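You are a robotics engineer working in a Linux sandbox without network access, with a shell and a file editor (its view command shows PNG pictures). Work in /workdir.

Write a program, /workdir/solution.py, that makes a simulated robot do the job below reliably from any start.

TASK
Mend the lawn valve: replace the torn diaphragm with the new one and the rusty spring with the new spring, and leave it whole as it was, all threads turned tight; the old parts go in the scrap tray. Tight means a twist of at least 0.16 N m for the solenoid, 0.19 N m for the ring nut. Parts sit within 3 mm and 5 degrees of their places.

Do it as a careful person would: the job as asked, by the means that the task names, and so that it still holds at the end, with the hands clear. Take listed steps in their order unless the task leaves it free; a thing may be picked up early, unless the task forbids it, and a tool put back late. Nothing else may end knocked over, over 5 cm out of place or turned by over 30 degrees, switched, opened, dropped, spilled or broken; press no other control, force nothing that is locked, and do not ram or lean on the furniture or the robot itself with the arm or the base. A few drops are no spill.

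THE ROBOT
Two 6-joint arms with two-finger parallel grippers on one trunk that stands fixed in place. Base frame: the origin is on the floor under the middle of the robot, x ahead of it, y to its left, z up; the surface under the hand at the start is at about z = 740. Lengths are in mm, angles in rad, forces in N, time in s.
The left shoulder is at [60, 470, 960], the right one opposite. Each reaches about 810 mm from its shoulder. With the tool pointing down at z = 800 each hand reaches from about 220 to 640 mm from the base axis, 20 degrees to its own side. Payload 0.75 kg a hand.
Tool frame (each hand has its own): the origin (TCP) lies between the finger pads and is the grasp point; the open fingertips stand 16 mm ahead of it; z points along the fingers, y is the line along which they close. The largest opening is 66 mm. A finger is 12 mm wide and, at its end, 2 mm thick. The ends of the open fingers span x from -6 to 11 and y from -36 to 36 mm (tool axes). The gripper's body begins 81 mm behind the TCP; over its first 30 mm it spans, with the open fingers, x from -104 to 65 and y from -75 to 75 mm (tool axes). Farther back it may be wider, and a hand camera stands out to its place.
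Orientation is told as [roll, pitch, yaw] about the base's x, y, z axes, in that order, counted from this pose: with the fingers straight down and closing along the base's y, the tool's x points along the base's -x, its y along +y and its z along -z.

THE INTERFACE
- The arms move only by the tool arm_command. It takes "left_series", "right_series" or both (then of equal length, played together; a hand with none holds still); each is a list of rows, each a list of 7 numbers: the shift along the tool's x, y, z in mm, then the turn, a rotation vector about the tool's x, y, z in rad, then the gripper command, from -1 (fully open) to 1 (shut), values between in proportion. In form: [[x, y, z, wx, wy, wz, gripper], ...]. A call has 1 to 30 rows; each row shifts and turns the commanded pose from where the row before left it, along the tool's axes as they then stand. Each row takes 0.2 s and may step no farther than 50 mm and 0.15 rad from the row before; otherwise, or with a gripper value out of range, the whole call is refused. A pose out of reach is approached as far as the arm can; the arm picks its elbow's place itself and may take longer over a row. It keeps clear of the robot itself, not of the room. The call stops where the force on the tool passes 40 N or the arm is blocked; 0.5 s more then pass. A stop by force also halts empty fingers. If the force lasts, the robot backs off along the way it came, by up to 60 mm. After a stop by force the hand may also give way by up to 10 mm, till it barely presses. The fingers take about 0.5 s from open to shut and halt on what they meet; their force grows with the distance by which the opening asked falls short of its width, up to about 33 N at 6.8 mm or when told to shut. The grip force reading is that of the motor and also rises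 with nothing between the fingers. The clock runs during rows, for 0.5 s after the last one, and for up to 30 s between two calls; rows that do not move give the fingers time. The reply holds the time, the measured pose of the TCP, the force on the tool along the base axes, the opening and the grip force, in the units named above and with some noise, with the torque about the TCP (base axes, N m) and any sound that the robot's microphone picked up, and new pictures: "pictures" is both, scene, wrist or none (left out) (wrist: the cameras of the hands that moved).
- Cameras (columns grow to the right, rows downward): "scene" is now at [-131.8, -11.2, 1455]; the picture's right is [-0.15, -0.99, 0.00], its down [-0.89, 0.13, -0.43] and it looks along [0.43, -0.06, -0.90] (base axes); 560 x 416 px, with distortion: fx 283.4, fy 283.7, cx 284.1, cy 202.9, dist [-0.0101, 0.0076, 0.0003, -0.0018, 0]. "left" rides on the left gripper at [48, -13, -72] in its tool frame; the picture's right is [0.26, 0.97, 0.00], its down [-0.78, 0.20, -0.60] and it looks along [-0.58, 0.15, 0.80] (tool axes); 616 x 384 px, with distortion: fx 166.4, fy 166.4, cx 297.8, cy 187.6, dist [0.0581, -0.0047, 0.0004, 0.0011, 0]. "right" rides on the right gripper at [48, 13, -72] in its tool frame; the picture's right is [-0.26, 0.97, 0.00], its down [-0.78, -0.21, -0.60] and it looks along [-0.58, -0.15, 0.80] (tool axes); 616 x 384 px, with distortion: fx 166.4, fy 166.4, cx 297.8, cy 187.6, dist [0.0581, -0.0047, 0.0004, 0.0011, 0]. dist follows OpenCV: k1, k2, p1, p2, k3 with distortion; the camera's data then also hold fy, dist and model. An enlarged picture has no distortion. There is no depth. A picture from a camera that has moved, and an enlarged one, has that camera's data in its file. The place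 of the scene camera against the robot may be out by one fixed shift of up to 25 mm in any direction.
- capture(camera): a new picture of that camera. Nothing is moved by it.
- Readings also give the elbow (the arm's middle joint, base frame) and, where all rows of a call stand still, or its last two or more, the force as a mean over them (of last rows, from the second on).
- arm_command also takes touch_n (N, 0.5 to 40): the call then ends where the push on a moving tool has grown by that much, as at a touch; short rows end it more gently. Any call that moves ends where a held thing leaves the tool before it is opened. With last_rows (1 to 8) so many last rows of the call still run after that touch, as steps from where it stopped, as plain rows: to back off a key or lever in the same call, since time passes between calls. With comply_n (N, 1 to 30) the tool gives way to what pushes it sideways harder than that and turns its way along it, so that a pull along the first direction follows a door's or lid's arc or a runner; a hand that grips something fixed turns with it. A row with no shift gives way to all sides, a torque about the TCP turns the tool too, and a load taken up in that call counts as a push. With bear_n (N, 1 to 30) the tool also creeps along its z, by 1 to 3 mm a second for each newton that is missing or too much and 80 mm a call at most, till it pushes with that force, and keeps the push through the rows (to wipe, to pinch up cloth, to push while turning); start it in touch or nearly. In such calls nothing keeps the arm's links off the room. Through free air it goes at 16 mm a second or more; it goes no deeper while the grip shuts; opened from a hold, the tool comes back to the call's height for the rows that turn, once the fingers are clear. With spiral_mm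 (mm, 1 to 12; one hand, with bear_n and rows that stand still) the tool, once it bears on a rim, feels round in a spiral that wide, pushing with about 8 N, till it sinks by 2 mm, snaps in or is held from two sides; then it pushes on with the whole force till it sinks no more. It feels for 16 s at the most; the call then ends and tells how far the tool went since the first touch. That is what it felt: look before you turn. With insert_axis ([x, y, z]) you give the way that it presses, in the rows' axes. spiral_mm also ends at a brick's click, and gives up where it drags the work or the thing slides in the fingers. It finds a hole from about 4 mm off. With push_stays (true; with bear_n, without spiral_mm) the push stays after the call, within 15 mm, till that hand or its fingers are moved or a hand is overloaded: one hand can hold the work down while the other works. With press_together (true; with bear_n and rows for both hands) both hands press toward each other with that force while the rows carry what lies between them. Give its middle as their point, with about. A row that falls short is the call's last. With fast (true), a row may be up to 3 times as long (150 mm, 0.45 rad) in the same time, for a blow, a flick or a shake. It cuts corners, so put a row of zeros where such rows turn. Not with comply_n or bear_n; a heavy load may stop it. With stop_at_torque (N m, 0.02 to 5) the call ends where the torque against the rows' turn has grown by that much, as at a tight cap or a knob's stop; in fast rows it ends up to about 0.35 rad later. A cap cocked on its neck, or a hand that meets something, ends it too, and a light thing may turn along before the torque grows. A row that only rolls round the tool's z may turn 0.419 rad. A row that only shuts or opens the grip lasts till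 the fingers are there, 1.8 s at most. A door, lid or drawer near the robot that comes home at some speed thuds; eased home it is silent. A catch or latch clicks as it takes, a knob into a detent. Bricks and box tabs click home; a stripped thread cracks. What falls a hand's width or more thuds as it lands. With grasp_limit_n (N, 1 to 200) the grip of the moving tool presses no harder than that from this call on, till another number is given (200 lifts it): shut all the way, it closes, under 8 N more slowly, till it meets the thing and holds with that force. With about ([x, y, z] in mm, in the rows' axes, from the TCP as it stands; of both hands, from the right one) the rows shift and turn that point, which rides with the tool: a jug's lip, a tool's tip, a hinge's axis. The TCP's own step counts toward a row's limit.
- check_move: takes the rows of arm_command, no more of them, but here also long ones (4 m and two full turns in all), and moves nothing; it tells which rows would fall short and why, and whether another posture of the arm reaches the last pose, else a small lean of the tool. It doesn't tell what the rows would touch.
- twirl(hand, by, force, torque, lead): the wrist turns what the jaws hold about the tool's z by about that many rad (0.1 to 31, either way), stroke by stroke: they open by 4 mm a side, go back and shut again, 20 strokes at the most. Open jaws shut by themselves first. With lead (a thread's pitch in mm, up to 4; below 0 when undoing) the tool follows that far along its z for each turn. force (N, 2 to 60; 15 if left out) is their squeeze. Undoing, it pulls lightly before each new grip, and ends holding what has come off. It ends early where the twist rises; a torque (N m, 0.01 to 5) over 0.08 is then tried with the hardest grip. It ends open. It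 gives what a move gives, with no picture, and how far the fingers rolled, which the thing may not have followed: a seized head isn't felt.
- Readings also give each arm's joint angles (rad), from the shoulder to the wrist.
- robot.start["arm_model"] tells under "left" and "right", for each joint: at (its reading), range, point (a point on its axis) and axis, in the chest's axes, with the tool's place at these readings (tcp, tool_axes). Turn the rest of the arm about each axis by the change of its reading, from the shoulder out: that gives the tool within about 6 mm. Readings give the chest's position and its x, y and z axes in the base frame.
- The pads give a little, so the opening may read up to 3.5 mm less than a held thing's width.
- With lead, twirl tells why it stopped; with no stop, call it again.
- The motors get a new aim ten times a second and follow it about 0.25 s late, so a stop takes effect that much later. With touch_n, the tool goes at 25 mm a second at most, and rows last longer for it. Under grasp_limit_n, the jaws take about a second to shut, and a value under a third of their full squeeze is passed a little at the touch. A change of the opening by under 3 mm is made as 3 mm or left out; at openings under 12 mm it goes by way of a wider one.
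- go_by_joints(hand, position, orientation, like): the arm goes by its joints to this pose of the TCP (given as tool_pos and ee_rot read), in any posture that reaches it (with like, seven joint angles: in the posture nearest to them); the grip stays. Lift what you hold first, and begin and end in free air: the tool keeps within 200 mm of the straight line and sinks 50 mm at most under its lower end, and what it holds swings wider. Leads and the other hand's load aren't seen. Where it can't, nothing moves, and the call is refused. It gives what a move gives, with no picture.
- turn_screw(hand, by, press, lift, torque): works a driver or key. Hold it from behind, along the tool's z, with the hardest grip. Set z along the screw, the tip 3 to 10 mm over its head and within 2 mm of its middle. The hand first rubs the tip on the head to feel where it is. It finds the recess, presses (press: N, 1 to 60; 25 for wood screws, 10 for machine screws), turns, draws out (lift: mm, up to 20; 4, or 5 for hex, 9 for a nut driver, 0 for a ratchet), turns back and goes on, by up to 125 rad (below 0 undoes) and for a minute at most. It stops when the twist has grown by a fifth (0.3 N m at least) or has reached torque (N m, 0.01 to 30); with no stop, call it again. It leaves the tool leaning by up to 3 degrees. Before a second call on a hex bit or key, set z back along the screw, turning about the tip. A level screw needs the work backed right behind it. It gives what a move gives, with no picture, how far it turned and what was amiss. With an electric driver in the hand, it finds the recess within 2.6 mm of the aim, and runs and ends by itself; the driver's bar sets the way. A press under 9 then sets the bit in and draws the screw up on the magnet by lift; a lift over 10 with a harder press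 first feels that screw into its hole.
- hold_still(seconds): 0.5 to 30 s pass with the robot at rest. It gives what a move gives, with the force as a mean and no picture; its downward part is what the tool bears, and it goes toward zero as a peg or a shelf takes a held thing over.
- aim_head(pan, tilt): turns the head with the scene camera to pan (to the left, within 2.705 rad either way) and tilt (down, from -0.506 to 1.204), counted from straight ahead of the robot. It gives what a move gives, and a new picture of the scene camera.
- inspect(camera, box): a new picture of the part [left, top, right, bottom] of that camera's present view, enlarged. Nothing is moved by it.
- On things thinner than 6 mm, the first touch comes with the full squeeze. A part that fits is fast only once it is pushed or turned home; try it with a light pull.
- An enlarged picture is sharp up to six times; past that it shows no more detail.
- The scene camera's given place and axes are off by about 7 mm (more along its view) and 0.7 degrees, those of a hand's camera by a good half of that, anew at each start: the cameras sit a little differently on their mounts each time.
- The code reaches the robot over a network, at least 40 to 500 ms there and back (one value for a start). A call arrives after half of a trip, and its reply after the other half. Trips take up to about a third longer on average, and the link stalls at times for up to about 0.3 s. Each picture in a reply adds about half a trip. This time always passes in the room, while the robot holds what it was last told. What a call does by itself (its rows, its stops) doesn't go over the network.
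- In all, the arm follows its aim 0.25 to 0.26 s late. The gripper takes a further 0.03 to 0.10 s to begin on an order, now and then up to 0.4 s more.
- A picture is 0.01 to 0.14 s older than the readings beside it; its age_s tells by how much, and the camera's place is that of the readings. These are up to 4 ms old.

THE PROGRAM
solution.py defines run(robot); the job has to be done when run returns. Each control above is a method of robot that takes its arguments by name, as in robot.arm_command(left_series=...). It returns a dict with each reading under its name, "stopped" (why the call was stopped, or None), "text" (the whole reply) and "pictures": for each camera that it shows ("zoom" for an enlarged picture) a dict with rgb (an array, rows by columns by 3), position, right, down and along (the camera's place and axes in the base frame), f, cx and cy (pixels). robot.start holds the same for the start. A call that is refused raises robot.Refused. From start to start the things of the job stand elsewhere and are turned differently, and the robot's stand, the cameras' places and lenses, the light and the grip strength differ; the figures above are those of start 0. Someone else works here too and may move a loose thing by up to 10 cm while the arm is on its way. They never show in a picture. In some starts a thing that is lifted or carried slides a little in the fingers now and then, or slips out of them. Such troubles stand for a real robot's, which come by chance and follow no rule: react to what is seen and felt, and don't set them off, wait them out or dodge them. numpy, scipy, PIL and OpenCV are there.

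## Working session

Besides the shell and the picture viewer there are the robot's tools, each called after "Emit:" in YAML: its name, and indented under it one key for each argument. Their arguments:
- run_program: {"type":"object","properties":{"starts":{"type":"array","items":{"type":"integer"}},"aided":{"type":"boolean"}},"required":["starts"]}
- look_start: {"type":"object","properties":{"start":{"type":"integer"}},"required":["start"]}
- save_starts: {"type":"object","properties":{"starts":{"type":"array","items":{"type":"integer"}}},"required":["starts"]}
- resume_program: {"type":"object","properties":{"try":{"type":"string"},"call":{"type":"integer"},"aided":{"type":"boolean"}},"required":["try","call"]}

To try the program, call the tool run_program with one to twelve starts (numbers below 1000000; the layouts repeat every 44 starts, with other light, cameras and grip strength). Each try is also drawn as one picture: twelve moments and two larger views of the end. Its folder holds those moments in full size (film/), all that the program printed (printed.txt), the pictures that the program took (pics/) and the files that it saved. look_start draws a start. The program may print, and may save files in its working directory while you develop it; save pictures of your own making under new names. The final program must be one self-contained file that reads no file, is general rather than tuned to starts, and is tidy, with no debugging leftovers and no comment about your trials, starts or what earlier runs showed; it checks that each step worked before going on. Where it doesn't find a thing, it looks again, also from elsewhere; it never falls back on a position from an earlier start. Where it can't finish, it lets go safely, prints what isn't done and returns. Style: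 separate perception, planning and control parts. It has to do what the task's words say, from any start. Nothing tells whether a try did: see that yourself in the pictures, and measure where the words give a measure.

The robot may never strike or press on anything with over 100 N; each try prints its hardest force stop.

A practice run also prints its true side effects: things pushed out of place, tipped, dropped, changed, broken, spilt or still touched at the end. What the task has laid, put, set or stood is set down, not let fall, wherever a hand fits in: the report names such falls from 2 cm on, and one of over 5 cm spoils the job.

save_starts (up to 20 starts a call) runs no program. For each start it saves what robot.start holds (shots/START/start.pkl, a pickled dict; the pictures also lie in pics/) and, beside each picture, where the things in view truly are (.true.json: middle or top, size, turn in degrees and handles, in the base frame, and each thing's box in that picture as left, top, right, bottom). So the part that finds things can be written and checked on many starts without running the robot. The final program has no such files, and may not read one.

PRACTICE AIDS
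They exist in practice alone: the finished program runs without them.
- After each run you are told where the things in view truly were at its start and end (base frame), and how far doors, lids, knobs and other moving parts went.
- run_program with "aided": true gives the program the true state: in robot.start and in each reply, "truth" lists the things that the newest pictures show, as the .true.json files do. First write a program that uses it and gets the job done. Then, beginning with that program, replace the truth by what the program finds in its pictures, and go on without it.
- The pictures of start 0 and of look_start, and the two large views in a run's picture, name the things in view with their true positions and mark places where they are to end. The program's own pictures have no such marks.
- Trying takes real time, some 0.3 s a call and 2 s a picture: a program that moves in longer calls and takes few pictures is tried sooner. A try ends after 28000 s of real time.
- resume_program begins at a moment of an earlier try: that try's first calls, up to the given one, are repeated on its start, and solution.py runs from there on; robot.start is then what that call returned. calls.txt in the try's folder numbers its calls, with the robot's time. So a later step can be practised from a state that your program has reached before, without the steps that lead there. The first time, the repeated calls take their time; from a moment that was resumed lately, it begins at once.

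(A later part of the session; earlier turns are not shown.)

```bash
cd /workdir && cat src/c_shapes.py src/d_find.py
```

```text
# ======================================================================== perception: what the things look like
# Each shape maps the eye's place, in the thing's own axes (origin: middle of its foot, z up), to the edges it shows.

FINGER_MIDDLE = 2.6      # the fingertips' middle along the tool's x
FINGER_END = 16.0
OPEN = 66.0


def finger_shape(width):
    def shape(eye):
        pieces = []
        for s in (-1, 1):
            def at(x, y, back):
                return [FINGER_MIDDLE + x, s * (width / 2 + y), FINGER_END - back]
            pieces += [line_edge(at(-4.6, -0.1, 0), at(4.0, -0.1, 0), [0, -0.3 * s, 1], DARK, 12),
                       line_edge(at(-5.44, 0.0, 1), at(-13.24, 2.19, 24), [-1, 0, 0], DARK, 14),
                       line_edge(at(5.22, 2.57, 2), at(9.82, 12.14, 24), [0.3, s, 0], DARK, 14)]
        return joined(pieces, eye)
    return shape


def finger_hulls(width, margin=0.8):
    hulls = []
    for s in (-1, 1):
        normals = unit([[0, 0, 1], [0, -s, -0.095], [0, s, 0.45], [1, 0, 0.26], [-1, 0, 0.34], [0, 0, -1]])
        points = np.array([[0, 0, 0], [0, s * width / 2, 0], [0, s * (width / 2 + 1.7), 0],
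                           [5, 0, 0], [-5.1, 0, 0], [0, 0, -100]]) + [FINGER_MIDDLE, 0, FINGER_END]
        hulls.append(Hull(normals, (normals * points).sum(1) + margin))
    return hulls


PLATE = np.array([100.0, 55.0, 8.0])     # half length, half width, thickness
TRAY = np.array([75.0, 55.0, 28.0])
TRAY_FLOOR = 4.0
VALVE_HEIGHT = 137.0
PIPE_HULL = block([-102, -17, 0], [102, 17, 48])
BODY_HULLS = [drum(27, 0, 70), PIPE_HULL]
TOP_HULLS = [drum(31, 58, 80), drum(20, 78, 101), drum(14.5, 97, 133)]


def plate_edges(eye, which):
    ends = np.array([[1, 1, 0], [-1, 1, 0], [-1, -1, 0], [1, -1, 0]]) * PLATE
    pieces = []
    for a, b in zip(ends[which], np.roll(ends, -1, 0)[which]):
        outward = unit(a + b)
        level = UP * (0 if outward @ (eye - a) > 0 else PLATE[2])
        pieces.append(line_edge(a + level, b + level, outward, NOT_WOOD, int(norm(a - b) / 5)))
    return joined(pieces, eye, BODY_HULLS + TOP_HULLS)


plate_shape, plate_sides, plate_ends = (partial(plate_edges, which=which) for which in ([0, 1, 2, 3], [0, 2], [1, 3]))


def cap_shape(eye):
    """The solenoid's red cap, in the axes of the valve."""
    return joined(drum_edges(8.4, VALVE_HEIGHT - 3, VALVE_HEIGHT, RED, eye, 36), eye)


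def whole_valve_shape(eye):
    return joined([plate_shape(eye), cap_shape(eye)], eye)


def stem_shape(cue):
    return lambda eye: joined(drum_edges(7.1, 4, 17.5, cue, eye, 36), eye, [drum(22, 0, 2.5)])


def diaphragm_shape(brim_cue, stem_cue):
    def shape(eye):
        brim = joined(drum_edges(22, 0.5, 2.5, brim_cue, eye, 64), eye, [drum(8, 4, 19)])
        return joined([brim, stem_shape(stem_cue)(eye)], eye)
    return shape


def spring_shape(cue):
    return lambda eye: joined(drum_edges(9.6, 0.8, 22.2, cue, eye), eye)


def bonnet_shape(eye):
    """What shows of the bonnet and its solenoid while the ring nut rides on it."""
    dome = joined([ring_edge(19.75, 26, GREEN, 72)], eye, [drum(14.5, 38, 69)])
    neck = ring_edge(13.5, 39.5, -np.array(GREEN), 48, eye, 1)
    return joined([dome, neck] + drum_edges(8.4, 70, 73, RED, eye, 36), eye)


def squashed(shape, factor):
    def narrower(eye):
        edges = shape(eye / [1, factor, 1])
        return edges._replace(points=edges.points * [1, factor, 1], tangents=edges.tangents * [1, factor, 1])
    return narrower


def shares(rgb):
    """The red, green and blue share of each pixel's light."""
    return np.moveaxis(rgb / (rgb.sum(-1, keepdims=True) + 30), -1, 0)


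def blue(rgb):
    r, g, b = shares(rgb)
    return ramp(b - np.maximum(r, g), 0.05, 0.15)


def green(rgb):
    r, g, b = shares(rgb)
    return ramp(g - np.maximum(r, b), 0.03, 0.09)


def red(rgb):
    r, g, b = shares(rgb)
    return ramp(r - g - 1.5 * np.abs(g - b), 0.04, 0.1)


def rust(rgb):
    r, g, b = shares(rgb)
    redness = r - g - np.abs(g - b)
    return ramp(redness, 0.03, 0.08) * ramp(redness, 0.25, 0.18)


def warm(rgb):
    r, _, b = shares(rgb)
    return ramp(r - b, 0.03, 0.07)


def faded(rgb):
    """A warm grey that is darker than wood."""
    r, _, b = shares(rgb)
    light = rgb.mean(-1) / max(np.percentile(rgb.mean(-1), 85), 1)
    return ramp(r - b, 0.01, 0.035) * ramp(r - b, 0.16, 0.125) * ramp(light, 0.95, 0.75)


def grey(rgb):
    """Much less warm than the wood in the picture, and not merely blown out."""
    r, _, b = shares(rgb)
    wood = max(np.percentile(r - b, 80), 0.05)
    return ramp(r - b, 0.75 * wood, 0.45 * wood) * ramp(rgb.max(-1), 250, 235)


def wood_hue(rgb):
    """From 0 for yellow to 1 for red, where the colour is one that wood has; else nan."""
    r, g, b = shares(rgb)
    hue = (r - g) / np.maximum(r - b, 0.01)
    return np.where((r - b > 0.06) & (hue > 0.05) & (hue < 0.7) & (rgb.sum(-1) > 150), hue, np.nan)


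# tint: picks out its colour, which it has within patch mm of its axis and on the ring (radius, height) that mark gives;
# pinch: the height at which it is gripped; width: what the grip then reads; opening, force: of the fingers for it;
# seat, entry: its foot's height in the valve, and where it first meets the valve; tilts: how else than upright it can lie.
Part = namedtuple('Part', 'name shape tint patch mark radius height pinch width opening force seat entry tilts')

NUT = Part('ring nut', None, grey, 30, None, 30, 20, 9, 58.3, OPEN, 30, 60, 101, ())
BONNET = Part('bonnet', bonnet_shape, green, 20, (17, 26), 30, 73, 45, 26.6, 48, 30, 64, 74, ())
OLD_SPRING = Part('rusty spring', spring_shape(ANY), rust, 10, (8.5, 21), 9.6, 23, 13, 18.9, 36, 12, 64, 79, (np.pi / 2,))
NEW_SPRING = OLD_SPRING._replace(name='new spring', shape=spring_shape(LIGHT), tint=grey)
OLD_DIAPHRAGM = Part('torn diaphragm', diaphragm_shape(NOT_WOOD, ANY), faded, 22, (17, 2.5), 22, 19, 12.5, 11.3, 28, 12,
                     60, 70, (0.35,))
NEW_DIAPHRAGM = OLD_DIAPHRAGM._replace(name='new diaphragm', shape=diaphragm_shape(DARK, BLUE), tint=blue, patch=8, mark=(3, 19))
SPRINGS = (OLD_SPRING, NEW_SPRING)
DIAPHRAGMS = (OLD_DIAPHRAGM, NEW_DIAPHRAGM)
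SPARES = (NEW_DIAPHRAGM, NEW_SPRING)
SCRAP = (OLD_DIAPHRAGM, OLD_SPRING)
STEMS = {OLD_DIAPHRAGM: stem_shape(ANY), NEW_DIAPHRAGM: stem_shape(BLUE)}     # all that shows of them in the valve
STEM_WIDTH = 14.2
NUT_PITCH = 3.0
NUT_THREAD = 19.7      # how far the nut turns from the start of its thread to its seat


def hulls_of(part, pose):
    drums = [(30, -4, 20), (20, 0, 39), (14.5, 0, 73)] if part is BONNET else [(part.radius, 0, part.height)]
    return [drum(*size).placed(pose) for size in drums]


# ======================================================================== perception: finding things

class Chart:
    """A grid over the part of the bench that the arms can get at, onto which pictures are laid flat."""

    def __init__(self, level, cell):
        self.cell = cell
        x, y = np.meshgrid(np.arange(120, 760, cell), np.arange(-760, 760, cell), indexing='ij')
        self.points = np.stack([x, y, np.full(x.shape, level)], -1).astype(float)

    def seen(self, view):
        return view.sees(self.points) & (view.pixels_per_mm(self.points) > 0.2)

    def lay(self, view, tint, unseen=0.0):
        seen = self.seen(view)
        layer = np.full(seen.shape, unseen, np.float32)
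        if seen.any():
            layer[seen] = view.sample(view.project(self.points[seen]), tint(view.smooth).astype(np.float32))
        return layer

    def offsets(self, reach):
        steps = np.arange(-int(reach / self.cell), int(reach / self.cell) + 1) * self.cell
        return np.meshgrid(steps, steps, indexing='ij')

    @staticmethod
    def stands_out(layer, inside, around):
        kernel = inside / inside.sum() - around / around.sum()
        return cv2.filter2D(layer, -1, kernel.astype(np.float32), borderType=cv2.BORDER_REPLICATE)

    def peaks(self, score, least, spacing):
        """Cells of the score's local maxima, best first."""
        cells = np.argwhere((score >= cv2.dilate(score, disc(spacing / self.cell))) & (score > least))
        return sorted(map(tuple, cells), key=lambda cell: -score[cell])


def oblongs(view, tint, size, level):
    """Likely poses of a flat oblong of this half length, half width and height, best first."""
    chart = Chart(level + size[2], 4.0)
    layer = chart.lay(view, tint, unseen=0.4)
    x, y = chart.offsets(norm(size[:2]) + 45)
    yaws, scores = np.arange(24) * np.pi / 24, []
    for c, s in zip(np.cos(yaws), np.sin(yaws)):
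        outside = np.maximum(np.abs(c * x + s * y) - size[0], np.abs(c * y - s * x) - size[1])
        scores.append(chart.stands_out(layer, outside < 0, (outside > 4) & (outside < 30)))
    return [Pose(at_height(chart.points[cell], level), turn(UP * yaws[np.argmax([s[cell] for s in scores])]))
            for cell in chart.peaks(np.max(scores, 0), 0.3, 50)]


def patches(views, part, level):
    """Places on a level where a patch of the part's colour and size stands out, best first."""
    chart = Chart(level + min(part.height / 2, 12), 2.0)
    radius = np.hypot(*chart.offsets(part.patch + 22))
    score = np.max([chart.stands_out(chart.lay(view, part.tint, 0.3), radius < 0.85 * part.patch, radius > part.patch + 8)
                    for view in views], 0)
    return [at_height(chart.points[cell], level) for cell in chart.peaks(score, 0.15, part.patch + 8)]


def best_of(fits):
    return max(fits, key=lambda found: found.share)


def fit_fingers(view, tool, width):
    """The tool's pose as its own camera sees it, which may sit a centimetre off its place on the mount."""
    shape = finger_shape(width)
    starts = [slide(view, shape, tool.shifted(view.camera.axis * depth), 12) for depth in (0, -7, 7, -14, 14)]
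    return best_of(fit([view], shape, start, (5, 3, 2, 1, 0.6), 5.0, 0.007, 0.007) for start in starts)


def borne_out(view, found, *pieces):
    """A fit, with its share cut down where one of these pieces of its shape is out of sight or does not agree."""
    least = min(fit([view], piece, found.pose, (2.5,), 1e-3, 1e-5, 1e-5).share for piece in pieces)
    return found._replace(share=min(found.share, 1.4 * least))


def fit_freely(view, shape, start):
    """Fit a shape of the valve on the hues, then on the plain picture, whose edges are truer where they show."""
    found = fit([view.hues()], shape, start, (9, 5, 3, 2), 20, 0.1, 0.1)
    return found._replace(pose=fit([view], shape, found.pose, (0.8, 0.5), 20, 0.1, 0.1).pose)


def fit_whole_valve(view, guess):
    """The pose of the closed valve, from a camera whose own pose is but roughly known."""
    fits, hues = [], view.hues()
    for start in (guess, slide(hues, plate_shape, guess, 35)):
        plate = fit([hues], plate_shape, start, (12, 6, 3), 20, 0.03, 0.1).pose
        cap = slide(hues, cap_shape, plate, 35).at(UP * VALVE_HEIGHT)
        found = fit_freely(view, whole_valve_shape, Pose(plate.p, swing(plate.axis, cap - plate.p) @ plate.R))
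        fits.append(borne_out(hues, found, plate_sides, plate_ends, cap_shape))
    return best_of(fits)


def fit_plate(view, guess, reach):
    """Where the valve stands on its known level."""
    view = view.hues()
    sight = slide(view, plate_shape, guess, reach).p - view.camera.p
    start = Pose(view.camera.p + sight * (guess.p - view.camera.p)[2] / sight[2], guess.R)
    found = fit([view], plate_shape, start, (max(reach / 2, 4), 4, 3, 2), (20, 20, 0.01), 1e-4, 0.2)
    return borne_out(view, found, plate_sides, plate_ends)


def middle_of(part, pose):
    return pose.at(UP * part.height / 2)


def lowest(part, pose):
    return min(pose.p[2], pose.at(UP * part.height)[2]) - part.radius * np.sin(pose.tilt)


def grounded(view, part, pose, level):
    """A pose seen in one picture, moved along the line of sight till the part rests on the bench or on a board."""
    sight, height = pose.p - view.camera.p, lowest(part, pose) - level
    return pose.shifted(sight * (np.clip(height, 0, 9) - height) / sight[2])


def suited(views, part, pose):
    return [view.wires(middle_of(part, pose)) if part is NEW_SPRING else view for view in views]


def coil_likeness(view, middle):
    """Near 1 where a bright coil lies clear on wood, near 0 on other things."""
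    ring = np.array([view.camera.R @ heading(a) for a in np.arange(24) * np.pi / 12])
    inside, around = (view.project(middle + np.vstack([a * ring, b * ring])) for a, b in ((3, 7), (20, 26)))
    wires = view.wires(middle)
    return (wires.sample(inside).mean() - wires.sample(around).mean()) / 255 * warm(view.sample(around)).mean()


def fit_part(views, part, guess, reach):
    """The pose of a part that lies within reach of a guess: as guessed, upright, or in any way that it can lie."""
    views, middle = suited(views, part, guess), middle_of(part, guess)
    others = [tipped(tilt, toward) for tilt in part.tilts for toward in np.arange(7) * 2 * np.pi / 7]
    best = Fit(guess, 0.0, 0)
    for attitude in [guess.R] + [np.eye(3)] * (guess.tilt > 0.05) + others:
        start = slide(views[0], part.shape, Pose(middle - attitude[:, 2] * part.height / 2, attitude), reach)
        found = fit(views, part.shape, start, (4, 2, 1.2, 0.8), 6.0, 0.15)
        if found.pose.tilt < 0.1:
            found = fit(views, part.shape, Pose(middle_of(part, found.pose) - UP * part.height / 2), (1.5, 0.8), 6.0, 0.01)
        if found.count >= 25 and found.share > best.share + (0.06 if best.pose.tilt < 0.1 else 0):
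            best = found
        if best.share > 0.85:
            break
    return best


def has_colour(view, part, pose):
    pixels = view.project(pose.at(ring_edge(*part.mark, ANY).points))
    return part is NEW_SPRING or view.sample(pixels, part.tint(view.smooth).astype(np.float32)).mean() > 0.3


def is_convincing(view, part, found):
    if part is NEW_SPRING:
        return found.share > 0.35 and coil_likeness(view, middle_of(part, found.pose)) > 0.35
    return found.share > 0.6 and has_colour(view, part, found.pose)


def fit_seated(views, part, seat):
    """A part's pose near its seat in the valve; the share is zero unless it is in that seat."""
    found = fit(suited(views, part, seat), STEMS.get(part, part.shape), seat, (4, 2, 0.8), 4.0, 0.01)
    miss = middle_of(part, found.pose) - middle_of(part, seat)
    return found if norm(miss[:2]) < 2.7 and abs(miss[2]) < (5 if part in SPRINGS else 2.7) else found._replace(share=0.0)


def fit_held(view, part, held, width):
    """A held part's pose in the tool's axes, near where it was last; the fingers keep it midway between them."""
    view, = suited([view.in_axes_of(view.tool)], part, held)
    shape = squashed(part.shape, (width + 0.9) / STEM_WIDTH) if part in DIAPHRAGMS else part.shape
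    found = fit([view], shape, held, (2.5, 1.5, 0.8), (1.5, 0.3, 1.0), (0.01, 0.04))
    if found.share < 0.7:
        for tilt in (0, -0.2, 0.2):
            start = held @ Pose(UP * part.pinch) @ Pose(np.zeros(3), turn([0, tilt, 0])) @ Pose(-UP * part.pinch)
            other = fit([view], shape, slide(view, shape, start, 10), (4, 2, 1.2, 0.8), (4, 1, 4), (0.02, 0.2))
            if other.share > max(found.share + 0.15, 0.62) and abs(other.pose.at(UP * part.pinch)[1]) < 1.5:
                found = other
    return found
```

```bash
cd /workdir && cat src/e_control.py src/f_plan.py
```

```text
# ======================================================================== control: one arm with its hand and camera

DECK = block([-400, -720, 0], [185, 720, 830])     # the robot's own body
PAD = np.array([2.0, 0.0, 11.0])                   # the point of the tool that a grip is centred on
Hold = namedtuple('Hold', 'part pose')             # a part in the fingers, with its pose in the tool's axes


class Trouble(Exception):
    """A step did not work."""


class Lost(Trouble):
    """A part cannot be found anywhere."""


class Slip(Trouble):
    """A part has left the fingers above this place."""

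    def __init__(self, part, place):
        super().__init__(f'the {part.name} slipped out of the fingers')
        self.part, self.place = part, place


class Chain:
    """Kinematics of one arm as its motors read it: waist, shoulder, elbow, forearm, wrist pitch, wrist roll.

    The arms are mirror images; sense makes their joints count alike."""
    JOINTS = [0, 1, 3, 4, 5, 6]

    def __init__(self, model, chest):
        mirror = np.sign(model['axis'][0][2])
        self.sense = np.array([mirror, 1, 1, mirror, 1, -mirror])
        self.zero = self.angles(model['at'])
        self.limits = np.sort(np.array(model['range'])[self.JOINTS] * self.sense[:, None])
        self.points = chest.at(np.array(model['point'])[self.JOINTS])
        self.axes = unit(np.array(model['axis'])[self.JOINTS] * self.sense[:, None]) @ chest.R.T
        u, _, v = np.linalg.svd(np.array(model['tool_axes']).T)
        self.tool = chest @ Pose(model['tcp'], u @ v)
        self.shoulder = self.points[1]
        self.span = norm(self.points[2] - self.shoulder) + norm(self.points[4] - self.points[2])
        self.hand = norm(self.tool.p - self.points[4])

    def angles(self, readings):
        return np.array(readings)[self.JOINTS] * self.sense

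    def forward(self, q):
        """The tool's pose and the joints' axes and points."""
        link, axes, points = Pose(np.zeros(3)), [], []
        for axis, point, rotation in zip(self.axes, self.points, turn(self.axes * (q - self.zero)[:, None])):
            axes.append(link.R @ axis)
            points.append(link.at(point))
            link = link @ Pose(point - rotation @ point, rotation)
        return link @ self.tool, np.array(axes), np.array(points)

    def jacobian(self, q):
        tool, axes, points = self.forward(q)
        return np.hstack([np.cross(axes, tool.p - points), axes]).T

    def solve(self, goal, q, pose_at=None):
        """The joint angles near q that bring the tool (or what pose_at makes of the angles) to the goal."""
        scale = np.array([1, 1, 1, 200, 200, 200.0])
        for _ in range(50):
            pose = pose_at(q) if pose_at else self.forward(q)[0]
            miss = np.r_[goal.p - pose.p, turn_vector(goal.R @ pose.R.T)] * scale
            slope = self.jacobian(q) * scale[:, None]
            step = np.linalg.solve(slope.T @ slope + 4 * np.eye(6), slope.T @ miss)
            q = q + step * min(1.0, 0.3 / max(np.abs(step).max(), 1e-9))
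            q[2] = max(q[2], 0.22)
            if np.abs(step).max() < 2e-5:
                break
        return q


class Link:
    """The robot, with its latest readings."""

    def __init__(self, robot):
        self.robot, self.readings = robot, robot.start

    def call(self, name, **arguments):
        reply = getattr(self.robot, name)(**arguments)
        if 'left_tool_pos' in reply:
            self.readings = reply
        return reply


class Head:
    """The scene camera; shift is the error of its place."""

    def __init__(self, link):
        self.link, self.shift = link, np.zeros(3)
        self.picture = link.readings['pictures']['scene']

    def view_of(self, picture):
        view = View(picture, camera_pose(picture).shifted(self.shift))
        view.blockers = [DECK]
        return view

    def aim(self, pan, tilt):
        self.picture = self.link.call('aim_head', pan=pan, tilt=tilt)['pictures']['scene']
        return self.view_of(self.picture)

    def look(self, points, margin=2):
        box = box_around(self.view_of(self.picture), points, margin)
        return self.view_of(self.link.call('inspect', camera='scene', box=box)['pictures']['zoom'])


class Hand:
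    """Poses given to and by a Hand are its readings, corrected by what its camera has seen."""
    # How far a joint's aim has to turn back before the joint follows, and how far it may lead the joint.
    SLACK = np.array([0.006, 0.022, 0.009, 0.005, 0.006, 0.009])
    LEAD = np.array([[-0.018, -0.05, -0.02, -0.03, -0.025, -0.025], [0.018, 0.022, 0.035, 0.03, 0.025, 0.025]])
    SPARE_REACH = 20.0     # nearer than this to its full stretch the arm cannot be steered finely
    ROLL_END = 2.75

    def __init__(self, link, side):
        self.link, self.side = link, side
        start = link.readings
        self.chain = Chain(start['arm_model'][side], Pose(start['chest position'], np.array(start['chest axes']).T))
        self.raw_camera = start['pictures'][side]
        s = 1 if side == 'left' else -1
        self.nominal_mount = camera_pose({
            'position': [48.3, -12.8 * s, -72.4], 'right': [0.256 * s, 0.9667, 0],
            'down': [-0.7757, 0.2055 * s, -0.5968], 'along': [-0.5768, 0.1528 * s, 0.8024]})
        self.mount = self.nominal_mount
        self.camera_bias = self.read().p - (camera_pose(self.raw_camera) @ self.mount.inverse()).p
        self.twist = np.zeros(2)       # error of the read orientation about the forearm and the wrist's pitch axis
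        self.shift = np.zeros(3)       # error of the read place
        self.opening = OPEN
        self.hold = None
        self.resync()

    # ---- state

    def reading(self, name):
        return self.link.readings[f'{self.side}_{name}']

    def read(self):
        return Pose(self.reading('tool_pos'), Rotation.from_euler('xyz', self.reading('ee_rot')).as_matrix() @ TOOL_DOWN)

    @property
    def width(self):
        return float(self.reading('gripper_width'))

    def joints(self, read=None):
        return self.chain.solve(read or self.read(), self.chain.angles(self.reading('joint angles')))

    def pose_at(self, q):
        tool, axes, _ = self.chain.forward(q)
        return Pose(tool.p + self.shift, turn(self.twist @ axes[3:5]) @ tool.R)

    def pose(self):
        return self.pose_at(self.joints())

    def resync(self):
        """Start afresh from where the arm is, after the robot has set its aim by itself."""
        self.aim, self.way = self.joints(), np.zeros(6)

    def rebase(self):
        """In free air, tell the robot the aim outright: it cuts short without notice an aim that the arm cannot follow."""
        self.resync()
        pose, like = self.chain.forward(self.aim)[0], np.zeros(7)
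        like[Chain.JOINTS] = self.aim * self.chain.sense
        try:
            self.link.call('go_by_joints', hand=self.side, position=pose.p.tolist(), like=like.tolist(),
                           orientation=Rotation.from_matrix(pose.R @ TOOL_DOWN).as_euler('xyz').tolist())
        except self.link.robot.Refused:
            pass

    def level_by(self, axis):
        """Correct the read orientation so that a direction, seen in a thing that stands upright, points up."""
        axes = self.chain.forward(self.joints())[1][3:5]
        self.twist = self.twist + np.linalg.solve(axes[:, :2].T, turn_vector(swing(axis, UP))[:2])

    # ---- reach

    @property
    def shoulder(self):
        return self.chain.shoulder + self.shift

    def bearing(self, place):
        return float(np.arctan2(*(np.asarray(place) - self.shoulder)[1::-1]))

    def down(self, place, roll=0.0):
        """The tool pointing down at a place, the camera toward the shoulder unless rolled."""
        return Pose(place, pointing_down(self.bearing(place) + roll))

    def spare_reach(self, pose):
        outward = heading(self.bearing(pose.p))
        error = turn(self.twist @ [outward, np.cross(UP, outward)])
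        return self.chain.span - norm(pose.p - self.chain.hand * error.T @ pose.axis - self.shoulder) - self.SPARE_REACH

    def within_reach(self, pose, point=PAD):
        """The pose, leaned outward about a point of the tool as little as the arm's length demands."""
        pivot, across = pose.at(point), np.cross(heading(self.bearing(pose.p)), UP)
        for lean in np.arange(0, 1.0, 0.005):
            rotation = turn(across * lean)
            leaned = Pose(pivot + rotation @ (pose.p - pivot), rotation @ pose.R)
            if self.spare_reach(leaned) > 0:
                return leaned
        raise Trouble(f'the {self.side} hand cannot reach {np.round(pose.p)}')

    def joints_for(self, pose):
        q = self.joints()
        q[0] += wrap(self.bearing(pose.p) - self.bearing(self.pose_at(q).p))
        q = self.chain.solve(pose, q, self.pose_at)
        q[5] = wrap(q[5])
        return np.clip(q, self.chain.limits[:, 0] + 0.02, self.chain.limits[:, 1] - 0.02)

    def can_take(self, *poses):
        """Whether the arm gets through these poses in an easy posture, clear of the robot's own body."""
        rows, last = [], self.aim
        for pose in map(self.within_reach, poses):
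            q = self.joints_for(pose)
            if norm(self.pose_at(q).p - pose.p) > 2 or abs(q[3]) > 1.4 or q[4] < 0.2 or abs(q[5]) > self.ROLL_END:
                return False
            rows, last = rows + self.rows_between(last, q, 150, 0.9), q
        return 'every row is in reach' in self.link.call('check_move', **{f'{self.side}_series': rows[:30]})

    # ---- moving

    def send(self, rows, may_stop=False, give=35, **options):
        for first in range(0, len(rows), 30):
            stopped = self.link.call('arm_command', **{f'{self.side}_series': rows[first:first + 30]}, **options)['stopped']
            if first + 30 >= len(rows) and norm(self.chain.forward(self.aim)[0].p - self.read().p) > give:
                stopped = stopped or 'it fell short'
            if stopped:
                self.resync()
            if self.hold and self.width < self.hold.part.width - 5:
                part, self.hold = self.hold.part, None
                raise Slip(part, self.pose().p)
            if stopped and not may_stop:
                raise Trouble(f'the {self.side} arm was stopped: {stopped}')
            if stopped:
                return False
        return True

    def row(self, shift=(0, 0, 0), rotation=(0, 0, 0)):
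        return [float(v) for v in (*shift, *rotation, np.clip(1 - 2 * self.opening / OPEN, -1, 1))]

    def rows_between(self, first, second, step, turn_step):
        """Rows along the straight line between the poses at two sets of joint angles."""
        start, end = self.chain.forward(first)[0], self.chain.forward(second)[0]
        turned = max(norm(turn_vector(start.R.T @ end.R)), 1.2 * abs(second[5] - first[5]), np.abs(second - first).max())
        count = int(max(norm(end.p - start.p) / step, turned / turn_step)) + 1
        rows, last = [], start
        for part in np.arange(1, count + 1) / count:
            pose = Pose(start.p + part * (end.p - start.p), self.chain.forward(first + part * (second - first))[0].R)
            rows.append(self.row(last.local(pose.p), turn_vector(last.R.T @ pose.R)))
            last = pose
        return rows

    def rows_to(self, aim, step=30.0):
        rows, self.aim = self.rows_between(self.aim, aim, step, min(0.12, step / 150)), aim
        return rows

    def nudge(self, change, least=0.0015, step=30.0):
        """Turn the joints by so much from where they are, taking up each one's slack."""
        q, moving = self.joints(), np.abs(change) > least
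        way = np.where(moving, np.sign(change), self.way)
        aim = q + np.clip(self.aim - q + (way - self.way) * self.SLACK / 2, *self.LEAD) + change * moving
        aim[2] = max(aim[2], 0.26)
        self.way = way
        self.send(self.rows_to(aim, step))

    def move(self, pose, step=30.0):
        self.nudge(self.joints_for(self.within_reach(pose)) - self.joints(), step=step)

    def roll(self, by, rate=0.4, **options):
        """Turn the tool about its own z, with the last joint alone."""
        count = int(abs(by) / rate) + 1
        self.aim = self.aim - [0, 0, 0, 0, 0, by]
        return self.send([self.row(rotation=(0, 0, by / count))] * count, **options)

    def roll_to(self, angle):
        self.roll(self.aim[5] - angle)

    def screw_home(self, torque, step):
        """Turn what the fingers grip slowly till it is this tight or the wrist is at its end; tells whether it is tight."""
        while True:
            for _ in range(8):
                self.roll(step)
                if -self.pose().axis @ self.reading('moment') > torque:
                    return True
            if self.aim[5] < 0.05 - self.ROLL_END:
                return False
            self.roll(min(1.45, self.aim[5] + self.ROLL_END), 0.05, may_stop=True, stop_at_torque=0.15)

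    def trim(self, miss, point):
        """Shift a point of the tool a little on the level with the wrist, whose joints stick least."""
        q = self.joints()
        _, axes, points = self.chain.forward(q)
        slope = np.cross(axes[3:5], self.pose_at(q).at(point) - self.shift - points[3:5])[:, :2].T
        self.nudge(np.r_[0, 0, 0, np.linalg.solve(slope, miss[:2]), 0], 0.0012, 10)

    def settle(self, pose, across=0.7, along=1.5, point=PAD):
        """Bring a point of the tool to where it is in this pose, within these bounds on the level and in height."""
        pose = self.within_reach(pose, point)
        goal, wanted = self.joints_for(pose), pose.at(point)
        for attempt in range(18):
            now, ease = self.pose(), max(1.0, attempt / 7)
            miss = (wanted - now.at(point)) / ease
            placed = abs(miss[2]) < along and angle_between(pose.axis, now.axis) < 0.025 * ease
            if placed and norm(miss[:2]) < across:
                return
            if placed and norm(miss[:2]) < 4:
                self.trim(miss * ease, point)
            else:
                self.nudge(goal - self.joints(), 0.003, 12)
        raise Trouble(f'the {self.side} hand did not get within {np.round(wanted - self.pose().at(point), 1)} mm of its place')

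    def lower(self, pose, point, steer=0.0):
        """Let a point of the tool down in short steps to where it is in this pose, or till something bears it.

        It is kept over that place for the first steer mm. Returns how far above it the point has stayed."""
        wanted, start, owed = pose.at(point), self.pose().at(point)[2], 0.0
        free_lead = self.aim - self.joints()
        for _ in range(40):
            before = self.pose().at(point)
            if before[2] - wanted[2] < 0.7 or owed > 6.5:
                break
            steering = start - before[2] < steer and owed < 3
            if steering and apart(before, wanted) > 0.9:
                self.trim(wanted - before, point)
            here, step = self.pose(), min(3.0, before[2] - wanted[2] + 1)
            if owed < 1.5:
                free_lead = self.aim - self.joints()
            self.nudge(self.joints_for(self.within_reach(here.shifted(-UP * step), point)) - self.joints(), 0.0005, 10)
            owed = max(0.0, 0.8 * owed + step - (here.at(point) - self.pose().at(point))[2])
        if owed > 3:
            self.send(self.rows_to(self.joints() + free_lead, 10))
        return self.pose().at(point)[2] - wanted[2]

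    def draw(self, by, point):
        """Slide what the fingers grip along the bench, however far the soft arm gives before it follows; then slacken."""
        start, lead = self.pose(), self.aim - self.joints()
        for pulled in np.arange(5, norm(by) + 70, 5):
            if (self.pose().at(point) - start.at(point)) @ unit(by) > norm(by) - 3:
                break
            self.send(self.rows_to(self.joints_for(start.shifted(unit(by) * pulled)) + lead, 10), give=90)
        moved = start.shifted((self.pose().at(point) - start.at(point)) * [1, 1, 0])
        self.send(self.rows_to(self.joints_for(moved) + lead, 10))

    def grip(self, opening, force=None):
        """Move the fingers, with each joint's aim taken back to the middle of its slack, where it does not creep."""
        aim, self.way = self.aim - self.way * self.SLACK / 2, np.zeros(6)
        rows = self.rows_to(aim)
        self.opening = opening
        self.send(rows + [self.row()] * 2, **({'grasp_limit_n': force} if force else {}))
        return self.width

    # ---- seeing

    def look(self, points=None, margin=2):
        """A picture from the hand's camera: all it sees, or an enlargement of the part that holds these points."""
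        if points is None:
            picture = self.link.call('capture', camera=self.side)['pictures'][self.side]
        else:
            box = box_around(View(self.raw_camera, self.pose() @ self.mount), points, margin)
            picture = self.link.call('inspect', camera=self.side, box=box)['pictures']['zoom']
        view = View(picture)
        view.joints = self.joints((view.camera @ self.nominal_mount.inverse()).shifted(self.camera_bias))
        return self.place_view(view)

    def place_view(self, view):
        """Set where one of its pictures was taken from, by all that the hand knows of its errors now."""
        view.tool = self.pose_at(view.joints)
        view.camera = view.tool @ self.mount
        view.blockers = [hull.placed(view.tool) for hull in finger_hulls(self.width)] + [DECK]
        return view

    def calibrate(self):
        """Find how the camera sits on its mount from where it sees the fingertips."""
        view = self.look(self.pose().at(finger_shape(self.width)(None).points), margin=18)
        view.blockers = []
        found = fit_fingers(view, view.tool, self.width)
        if found.share > 0.85:
            self.mount = found.pose.inverse() @ view.camera
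        return found.share > 0.85

    def sight_in(self, seen, true):
        """Turn the camera about the fingertips so that what it saw at one point of the tool's axes lies at another."""
        tips = UP * FINGER_END
        rotation = swing(seen - tips, true - tips)
        self.mount = Pose(tips - rotation @ tips, rotation) @ self.mount


def box_around(view, points, margin):
    """The part of a picture that holds the points, no smaller than what can be enlarged sharply."""
    pixels = view.project(points).reshape(-1, 2).clip(0, view.size - 1)
    low, high = pixels.min(0) - margin, pixels.max(0) + margin
    half = np.minimum(np.maximum((high - low) / 2, view.size / 12), view.size / 2)
    middle = ((low + high) / 2).clip(half, view.size - half)
    return [int(round(v)) for v in (*(middle - half), *(middle + half))]


# ======================================================================== planning: grasps, releases and free places

UPRIGHT_REACH = 575.0     # from the shoulder, with the tool pointing straight down at the bench
LEANING_REACH = 690.0
LEANS = (0.0, -0.2, 0.2, -0.35, -0.5, -0.7, -0.9)     # of the tool against a part's axis; below 0 the camera dips


class Bench:
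    """What is known of the work: the valve, the parts in it, the places of the loose ones, and where it is bare."""

    def __init__(self, valve):
        self.valve, self.tray = valve, None
        self.inside = [OLD_DIAPHRAGM, OLD_SPRING, BONNET]
        self.places = {}      # of the loose parts whose place is known
        self.hints = {}       # where to look first for the others
        self.spoilt = []      # places where setting down has failed
        self.undone = 0.0     # how far the ring nut is turned back from its seat
        self.chart = Chart(self.level, 4.0)
        self.looks, self.sightings, self.redness = np.zeros((3,) + self.chart.points.shape[:2])

    @property
    def level(self):
        return self.valve.p[2]

    def in_valve(self, height):
        return self.valve.shifted(UP * height)

    @property
    def nut(self):
        """The ring nut, with the height at which it now sits."""
        return NUT._replace(seat=NUT.seat + np.clip(self.undone, 0, NUT_THREAD) * NUT_PITCH / (2 * np.pi))

    def forget(self, part, near):
        self.places.pop(part, None)
        self.inside = [thing for thing in self.inside if thing is not part]
        self.hints[part] = near

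    def in_tray(self, place, margin=0):
        return bool((np.abs(self.tray.local(place)) < TRAY - margin)[:2].all())

    def note_bare(self, view):
        hue = self.chart.lay(view, wood_hue, np.nan)
        wood = np.isfinite(hue)
        if wood.sum() > 500:
            self.looks += self.chart.seen(view)
            self.sightings[wood] += 1
            self.redness[wood] += hue[wood] - np.median(hue[wood])

    @property
    def bare(self):
        """Where the bench's own wood has been seen; boards that lie on it are redder."""
        redness = cv2.blur(self.redness, (5, 5)) / np.maximum(cv2.blur(self.sightings, (5, 5)), 0.1)
        boards = cv2.dilate(cv2.erode((redness > 0.06).astype(np.uint8), disc(6)), disc(10))
        return (self.sightings > 0.45 * self.looks) & (boards == 0)

    def obstacles(self, without):
        valve = [block(-PLATE * [1, 1, 0], PLATE), drum(27, 0, 64), PIPE_HULL] + (TOP_HULLS if BONNET in self.inside else [])
        parts = [hull for part, pose in self.places.items() if part is not without for hull in hulls_of(part, pose)]
        return [DECK] + [hull.placed(self.valve) for hull in valve] + parts

    def is_taken(self, place, part):
        """Whether what is seen at a place is known to be something other than this part."""
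        if part in SPARES and part not in self.hints and self.in_tray(place):
            return True
        return any(apart(place, pose.p) < 0.8 * thing.radius for thing, pose in self.places.items())


def hand_points(opening):
    """Points all over the fingers and the gripper's body."""
    fingers = [[FINGER_MIDDLE + x, side * min(opening / 2 + y, 75), FINGER_END - back]
               for back in (0, 10, 20, 35, 50, 65, 80) for x in (-5.1 - 0.34 * back, 4.8 + 0.21 * back)
               for y in (0.1 * back, 1.7 + 0.44 * back) for side in (-1, 1)]
    body = [[x, y, z] for x in np.linspace(-104, 65, 8) for y in np.linspace(-75, 75, 7) for z in (-81, -111)]
    return np.array(fingers + body + [[60, y, -62] for y in (-35, 0, 35)])


def crowding(tool, opening, obstacles, level):
    """A cost that grows as the hand comes near the bench or a thing on it, and is infinite where it would hit one."""
    points = tool.at(hand_points(opening))
    gap = min([hull.gap(points) for hull in obstacles] + [2 * (points[:, 2].min() - level) + 6])
    return np.inf if gap < 0 else max(0.0, 1 - gap / 20) ** 2 * 3


def awkwardness(hand, tool):
    """A cost for tilting and rolling the tool, infinite beyond the arm's reach."""
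    roll = wrap(tool.yaw - hand.down(tool.p).yaw)
    short = max(0.0, 5 - hand.spare_reach(tool))
    return np.inf if short > 10 else angle_between(tool.axis, -UP) + 0.12 * abs(roll) + 0.05 * short


def hover(tool, part):
    """The pose from which the hand looks at a part and then comes down on it."""
    return tool.shifted(-tool.axis * (part.height - part.pinch + 30))


def gripping(part, pose, yaw=0.0, lean=0.0, pad=PAD):
    R = pose.R @ pointing_down(yaw) @ turn([0, lean, 0])
    return Pose(pose.at(UP * part.pinch) - R @ pad, R)


def grasps(hand, bench, part, pose):
    """Tool poses that grip a loose part, with their costs, best first; a straight hold is worth most."""
    obstacles, middle, options = bench.obstacles(part), middle_of(part, pose), []
    level = min(bench.level, lowest(part, pose))
    axes = [pose.axis, -pose.axis] if part in SPRINGS and pose.tilt > 0.8 else [pose.axis]
    for axis in axes:
        R = tipped(angle_between(axis, UP), np.arctan2(axis[1], axis[0]))
        laid = Pose(middle - axis * part.height / 2, R)
        for lean in LEANS:
            for yaw in np.arange(24) * np.pi / 12:
                tool = gripping(part, laid, yaw, lean)
                cost = awkwardness(hand, tool) + (1 + 2 * abs(lean) if lean else 0)
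                if np.isfinite(cost) and tool.axis[2] < -0.6:
                    cost += crowding(tool, part.opening, obstacles, level)
                    cost += 2 * DECK.hides((hover(tool, part) @ hand.mount).p, corners(middle, part.radius)).mean()
                    options.append((cost, tool))
    return sorted((option for option in options if np.isfinite(option[0])), key=lambda option: option[0])


def releases(hand, bench, place):
    """Tool poses that stand the held part upright with its foot at a place, best first."""
    part, held = hand.hold
    tools = [Pose(place, turn(UP * yaw)) @ held.inverse() for yaw in np.arange(24) * np.pi / 12]
    costs = [awkwardness(hand, tool) + crowding(tool, part.opening, bench.obstacles(part), bench.level) for tool in tools]
    return [tools[i] for i in np.argsort(costs) if np.isfinite(costs[i])]


def across_pipe(hand, valve):
    """The yaw of the tool, against the valve's, at which its camera sees both ends of the valve's plate."""
    return min((-np.pi / 2, np.pi / 2), key=lambda yaw: abs(wrap(valve.yaw + yaw - hand.bearing(valve.p))))


def free_places(bench, part, setter, fetcher, other):
    """Places to set a part down, best first: roomy, handy for the hand that is to fetch it, and out of the way."""
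    def distance_from(mask):
        return cv2.distanceTransform((~mask).astype(np.uint8), cv2.DIST_L2, 5) * bench.chart.cell

    points = bench.chart.points
    taken = cv2.morphologyEx((~bench.bare).astype(np.uint8), cv2.MORPH_OPEN, disc(3))
    maybe_tall = cv2.morphologyEx(taken, cv2.MORPH_OPEN, disc(18)).astype(bool) & (points[..., 0] > 260)
    gaps = [distance_from(taken > 0), points[..., 0] - 215]
    gaps += [(np.abs(pose.local(points)) - size)[..., :2].max(-1) for pose, size in ((bench.valve, PLATE), (bench.tray, TRAY))]
    gaps += [apart(points, pose.p) - 1.5 * thing.radius - 10 for thing, pose in bench.places.items() if thing is not part]
    gaps += [apart(points, place) for place in bench.spoilt]
    room = np.min(gaps, 0) - max(part.opening / 2, part.radius)
    cost = 0.05 * apart(points, bench.valve.p) - np.minimum(room, 45)
    cost += 0.4 * np.maximum(0, 130 - distance_from(maybe_tall))
    cost += 0.3 * np.maximum(0, apart(points, fetcher.shoulder) - UPRIGHT_REACH + 10)
    cost += 0.3 * np.maximum(0, apart(points, setter.shoulder) - UPRIGHT_REACH + 15)
    cost += 0.3 * np.maximum(0, 270 - apart(points, setter.shoulder))
    if part is BONNET:
        cost += 0.5 * np.maximum(0, 155 - apart(points, bench.valve.p))
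        cost += 0.1 * np.maximum(0, LEANING_REACH + 60 - apart(points, other.shoulder))
    farthest = LEANING_REACH if part in SCRAP else UPRIGHT_REACH + 5
    usable = (room > 8) & (apart(points, setter.shoulder) < UPRIGHT_REACH + 5) & (apart(points, fetcher.shoulder) < farthest)
    score = np.where(usable, 500 - cost, 0).astype(np.float32)
    return [at_height(points[cell], bench.level) for cell in bench.chart.peaks(score, 1, 16)]


def tray_places(bench, hand):
    """Places on the tray's floor, best first: clear of what lies there, then near the hand's shoulder."""
    def cost(place):
        crowded = sum(max(0.0, thing.radius + 40 - apart(place, pose.p)) for thing, pose in bench.places.items())
        return crowded + 0.1 * apart(place, hand.shoulder)

    return sorted((bench.tray.at([x, y, TRAY_FLOOR]) for x in (-32, 32, 0) for y in (-9, 9)), key=cost)


def is_straight(hold):
    return angle_between(hold.pose.axis, -UP) < 0.14
```

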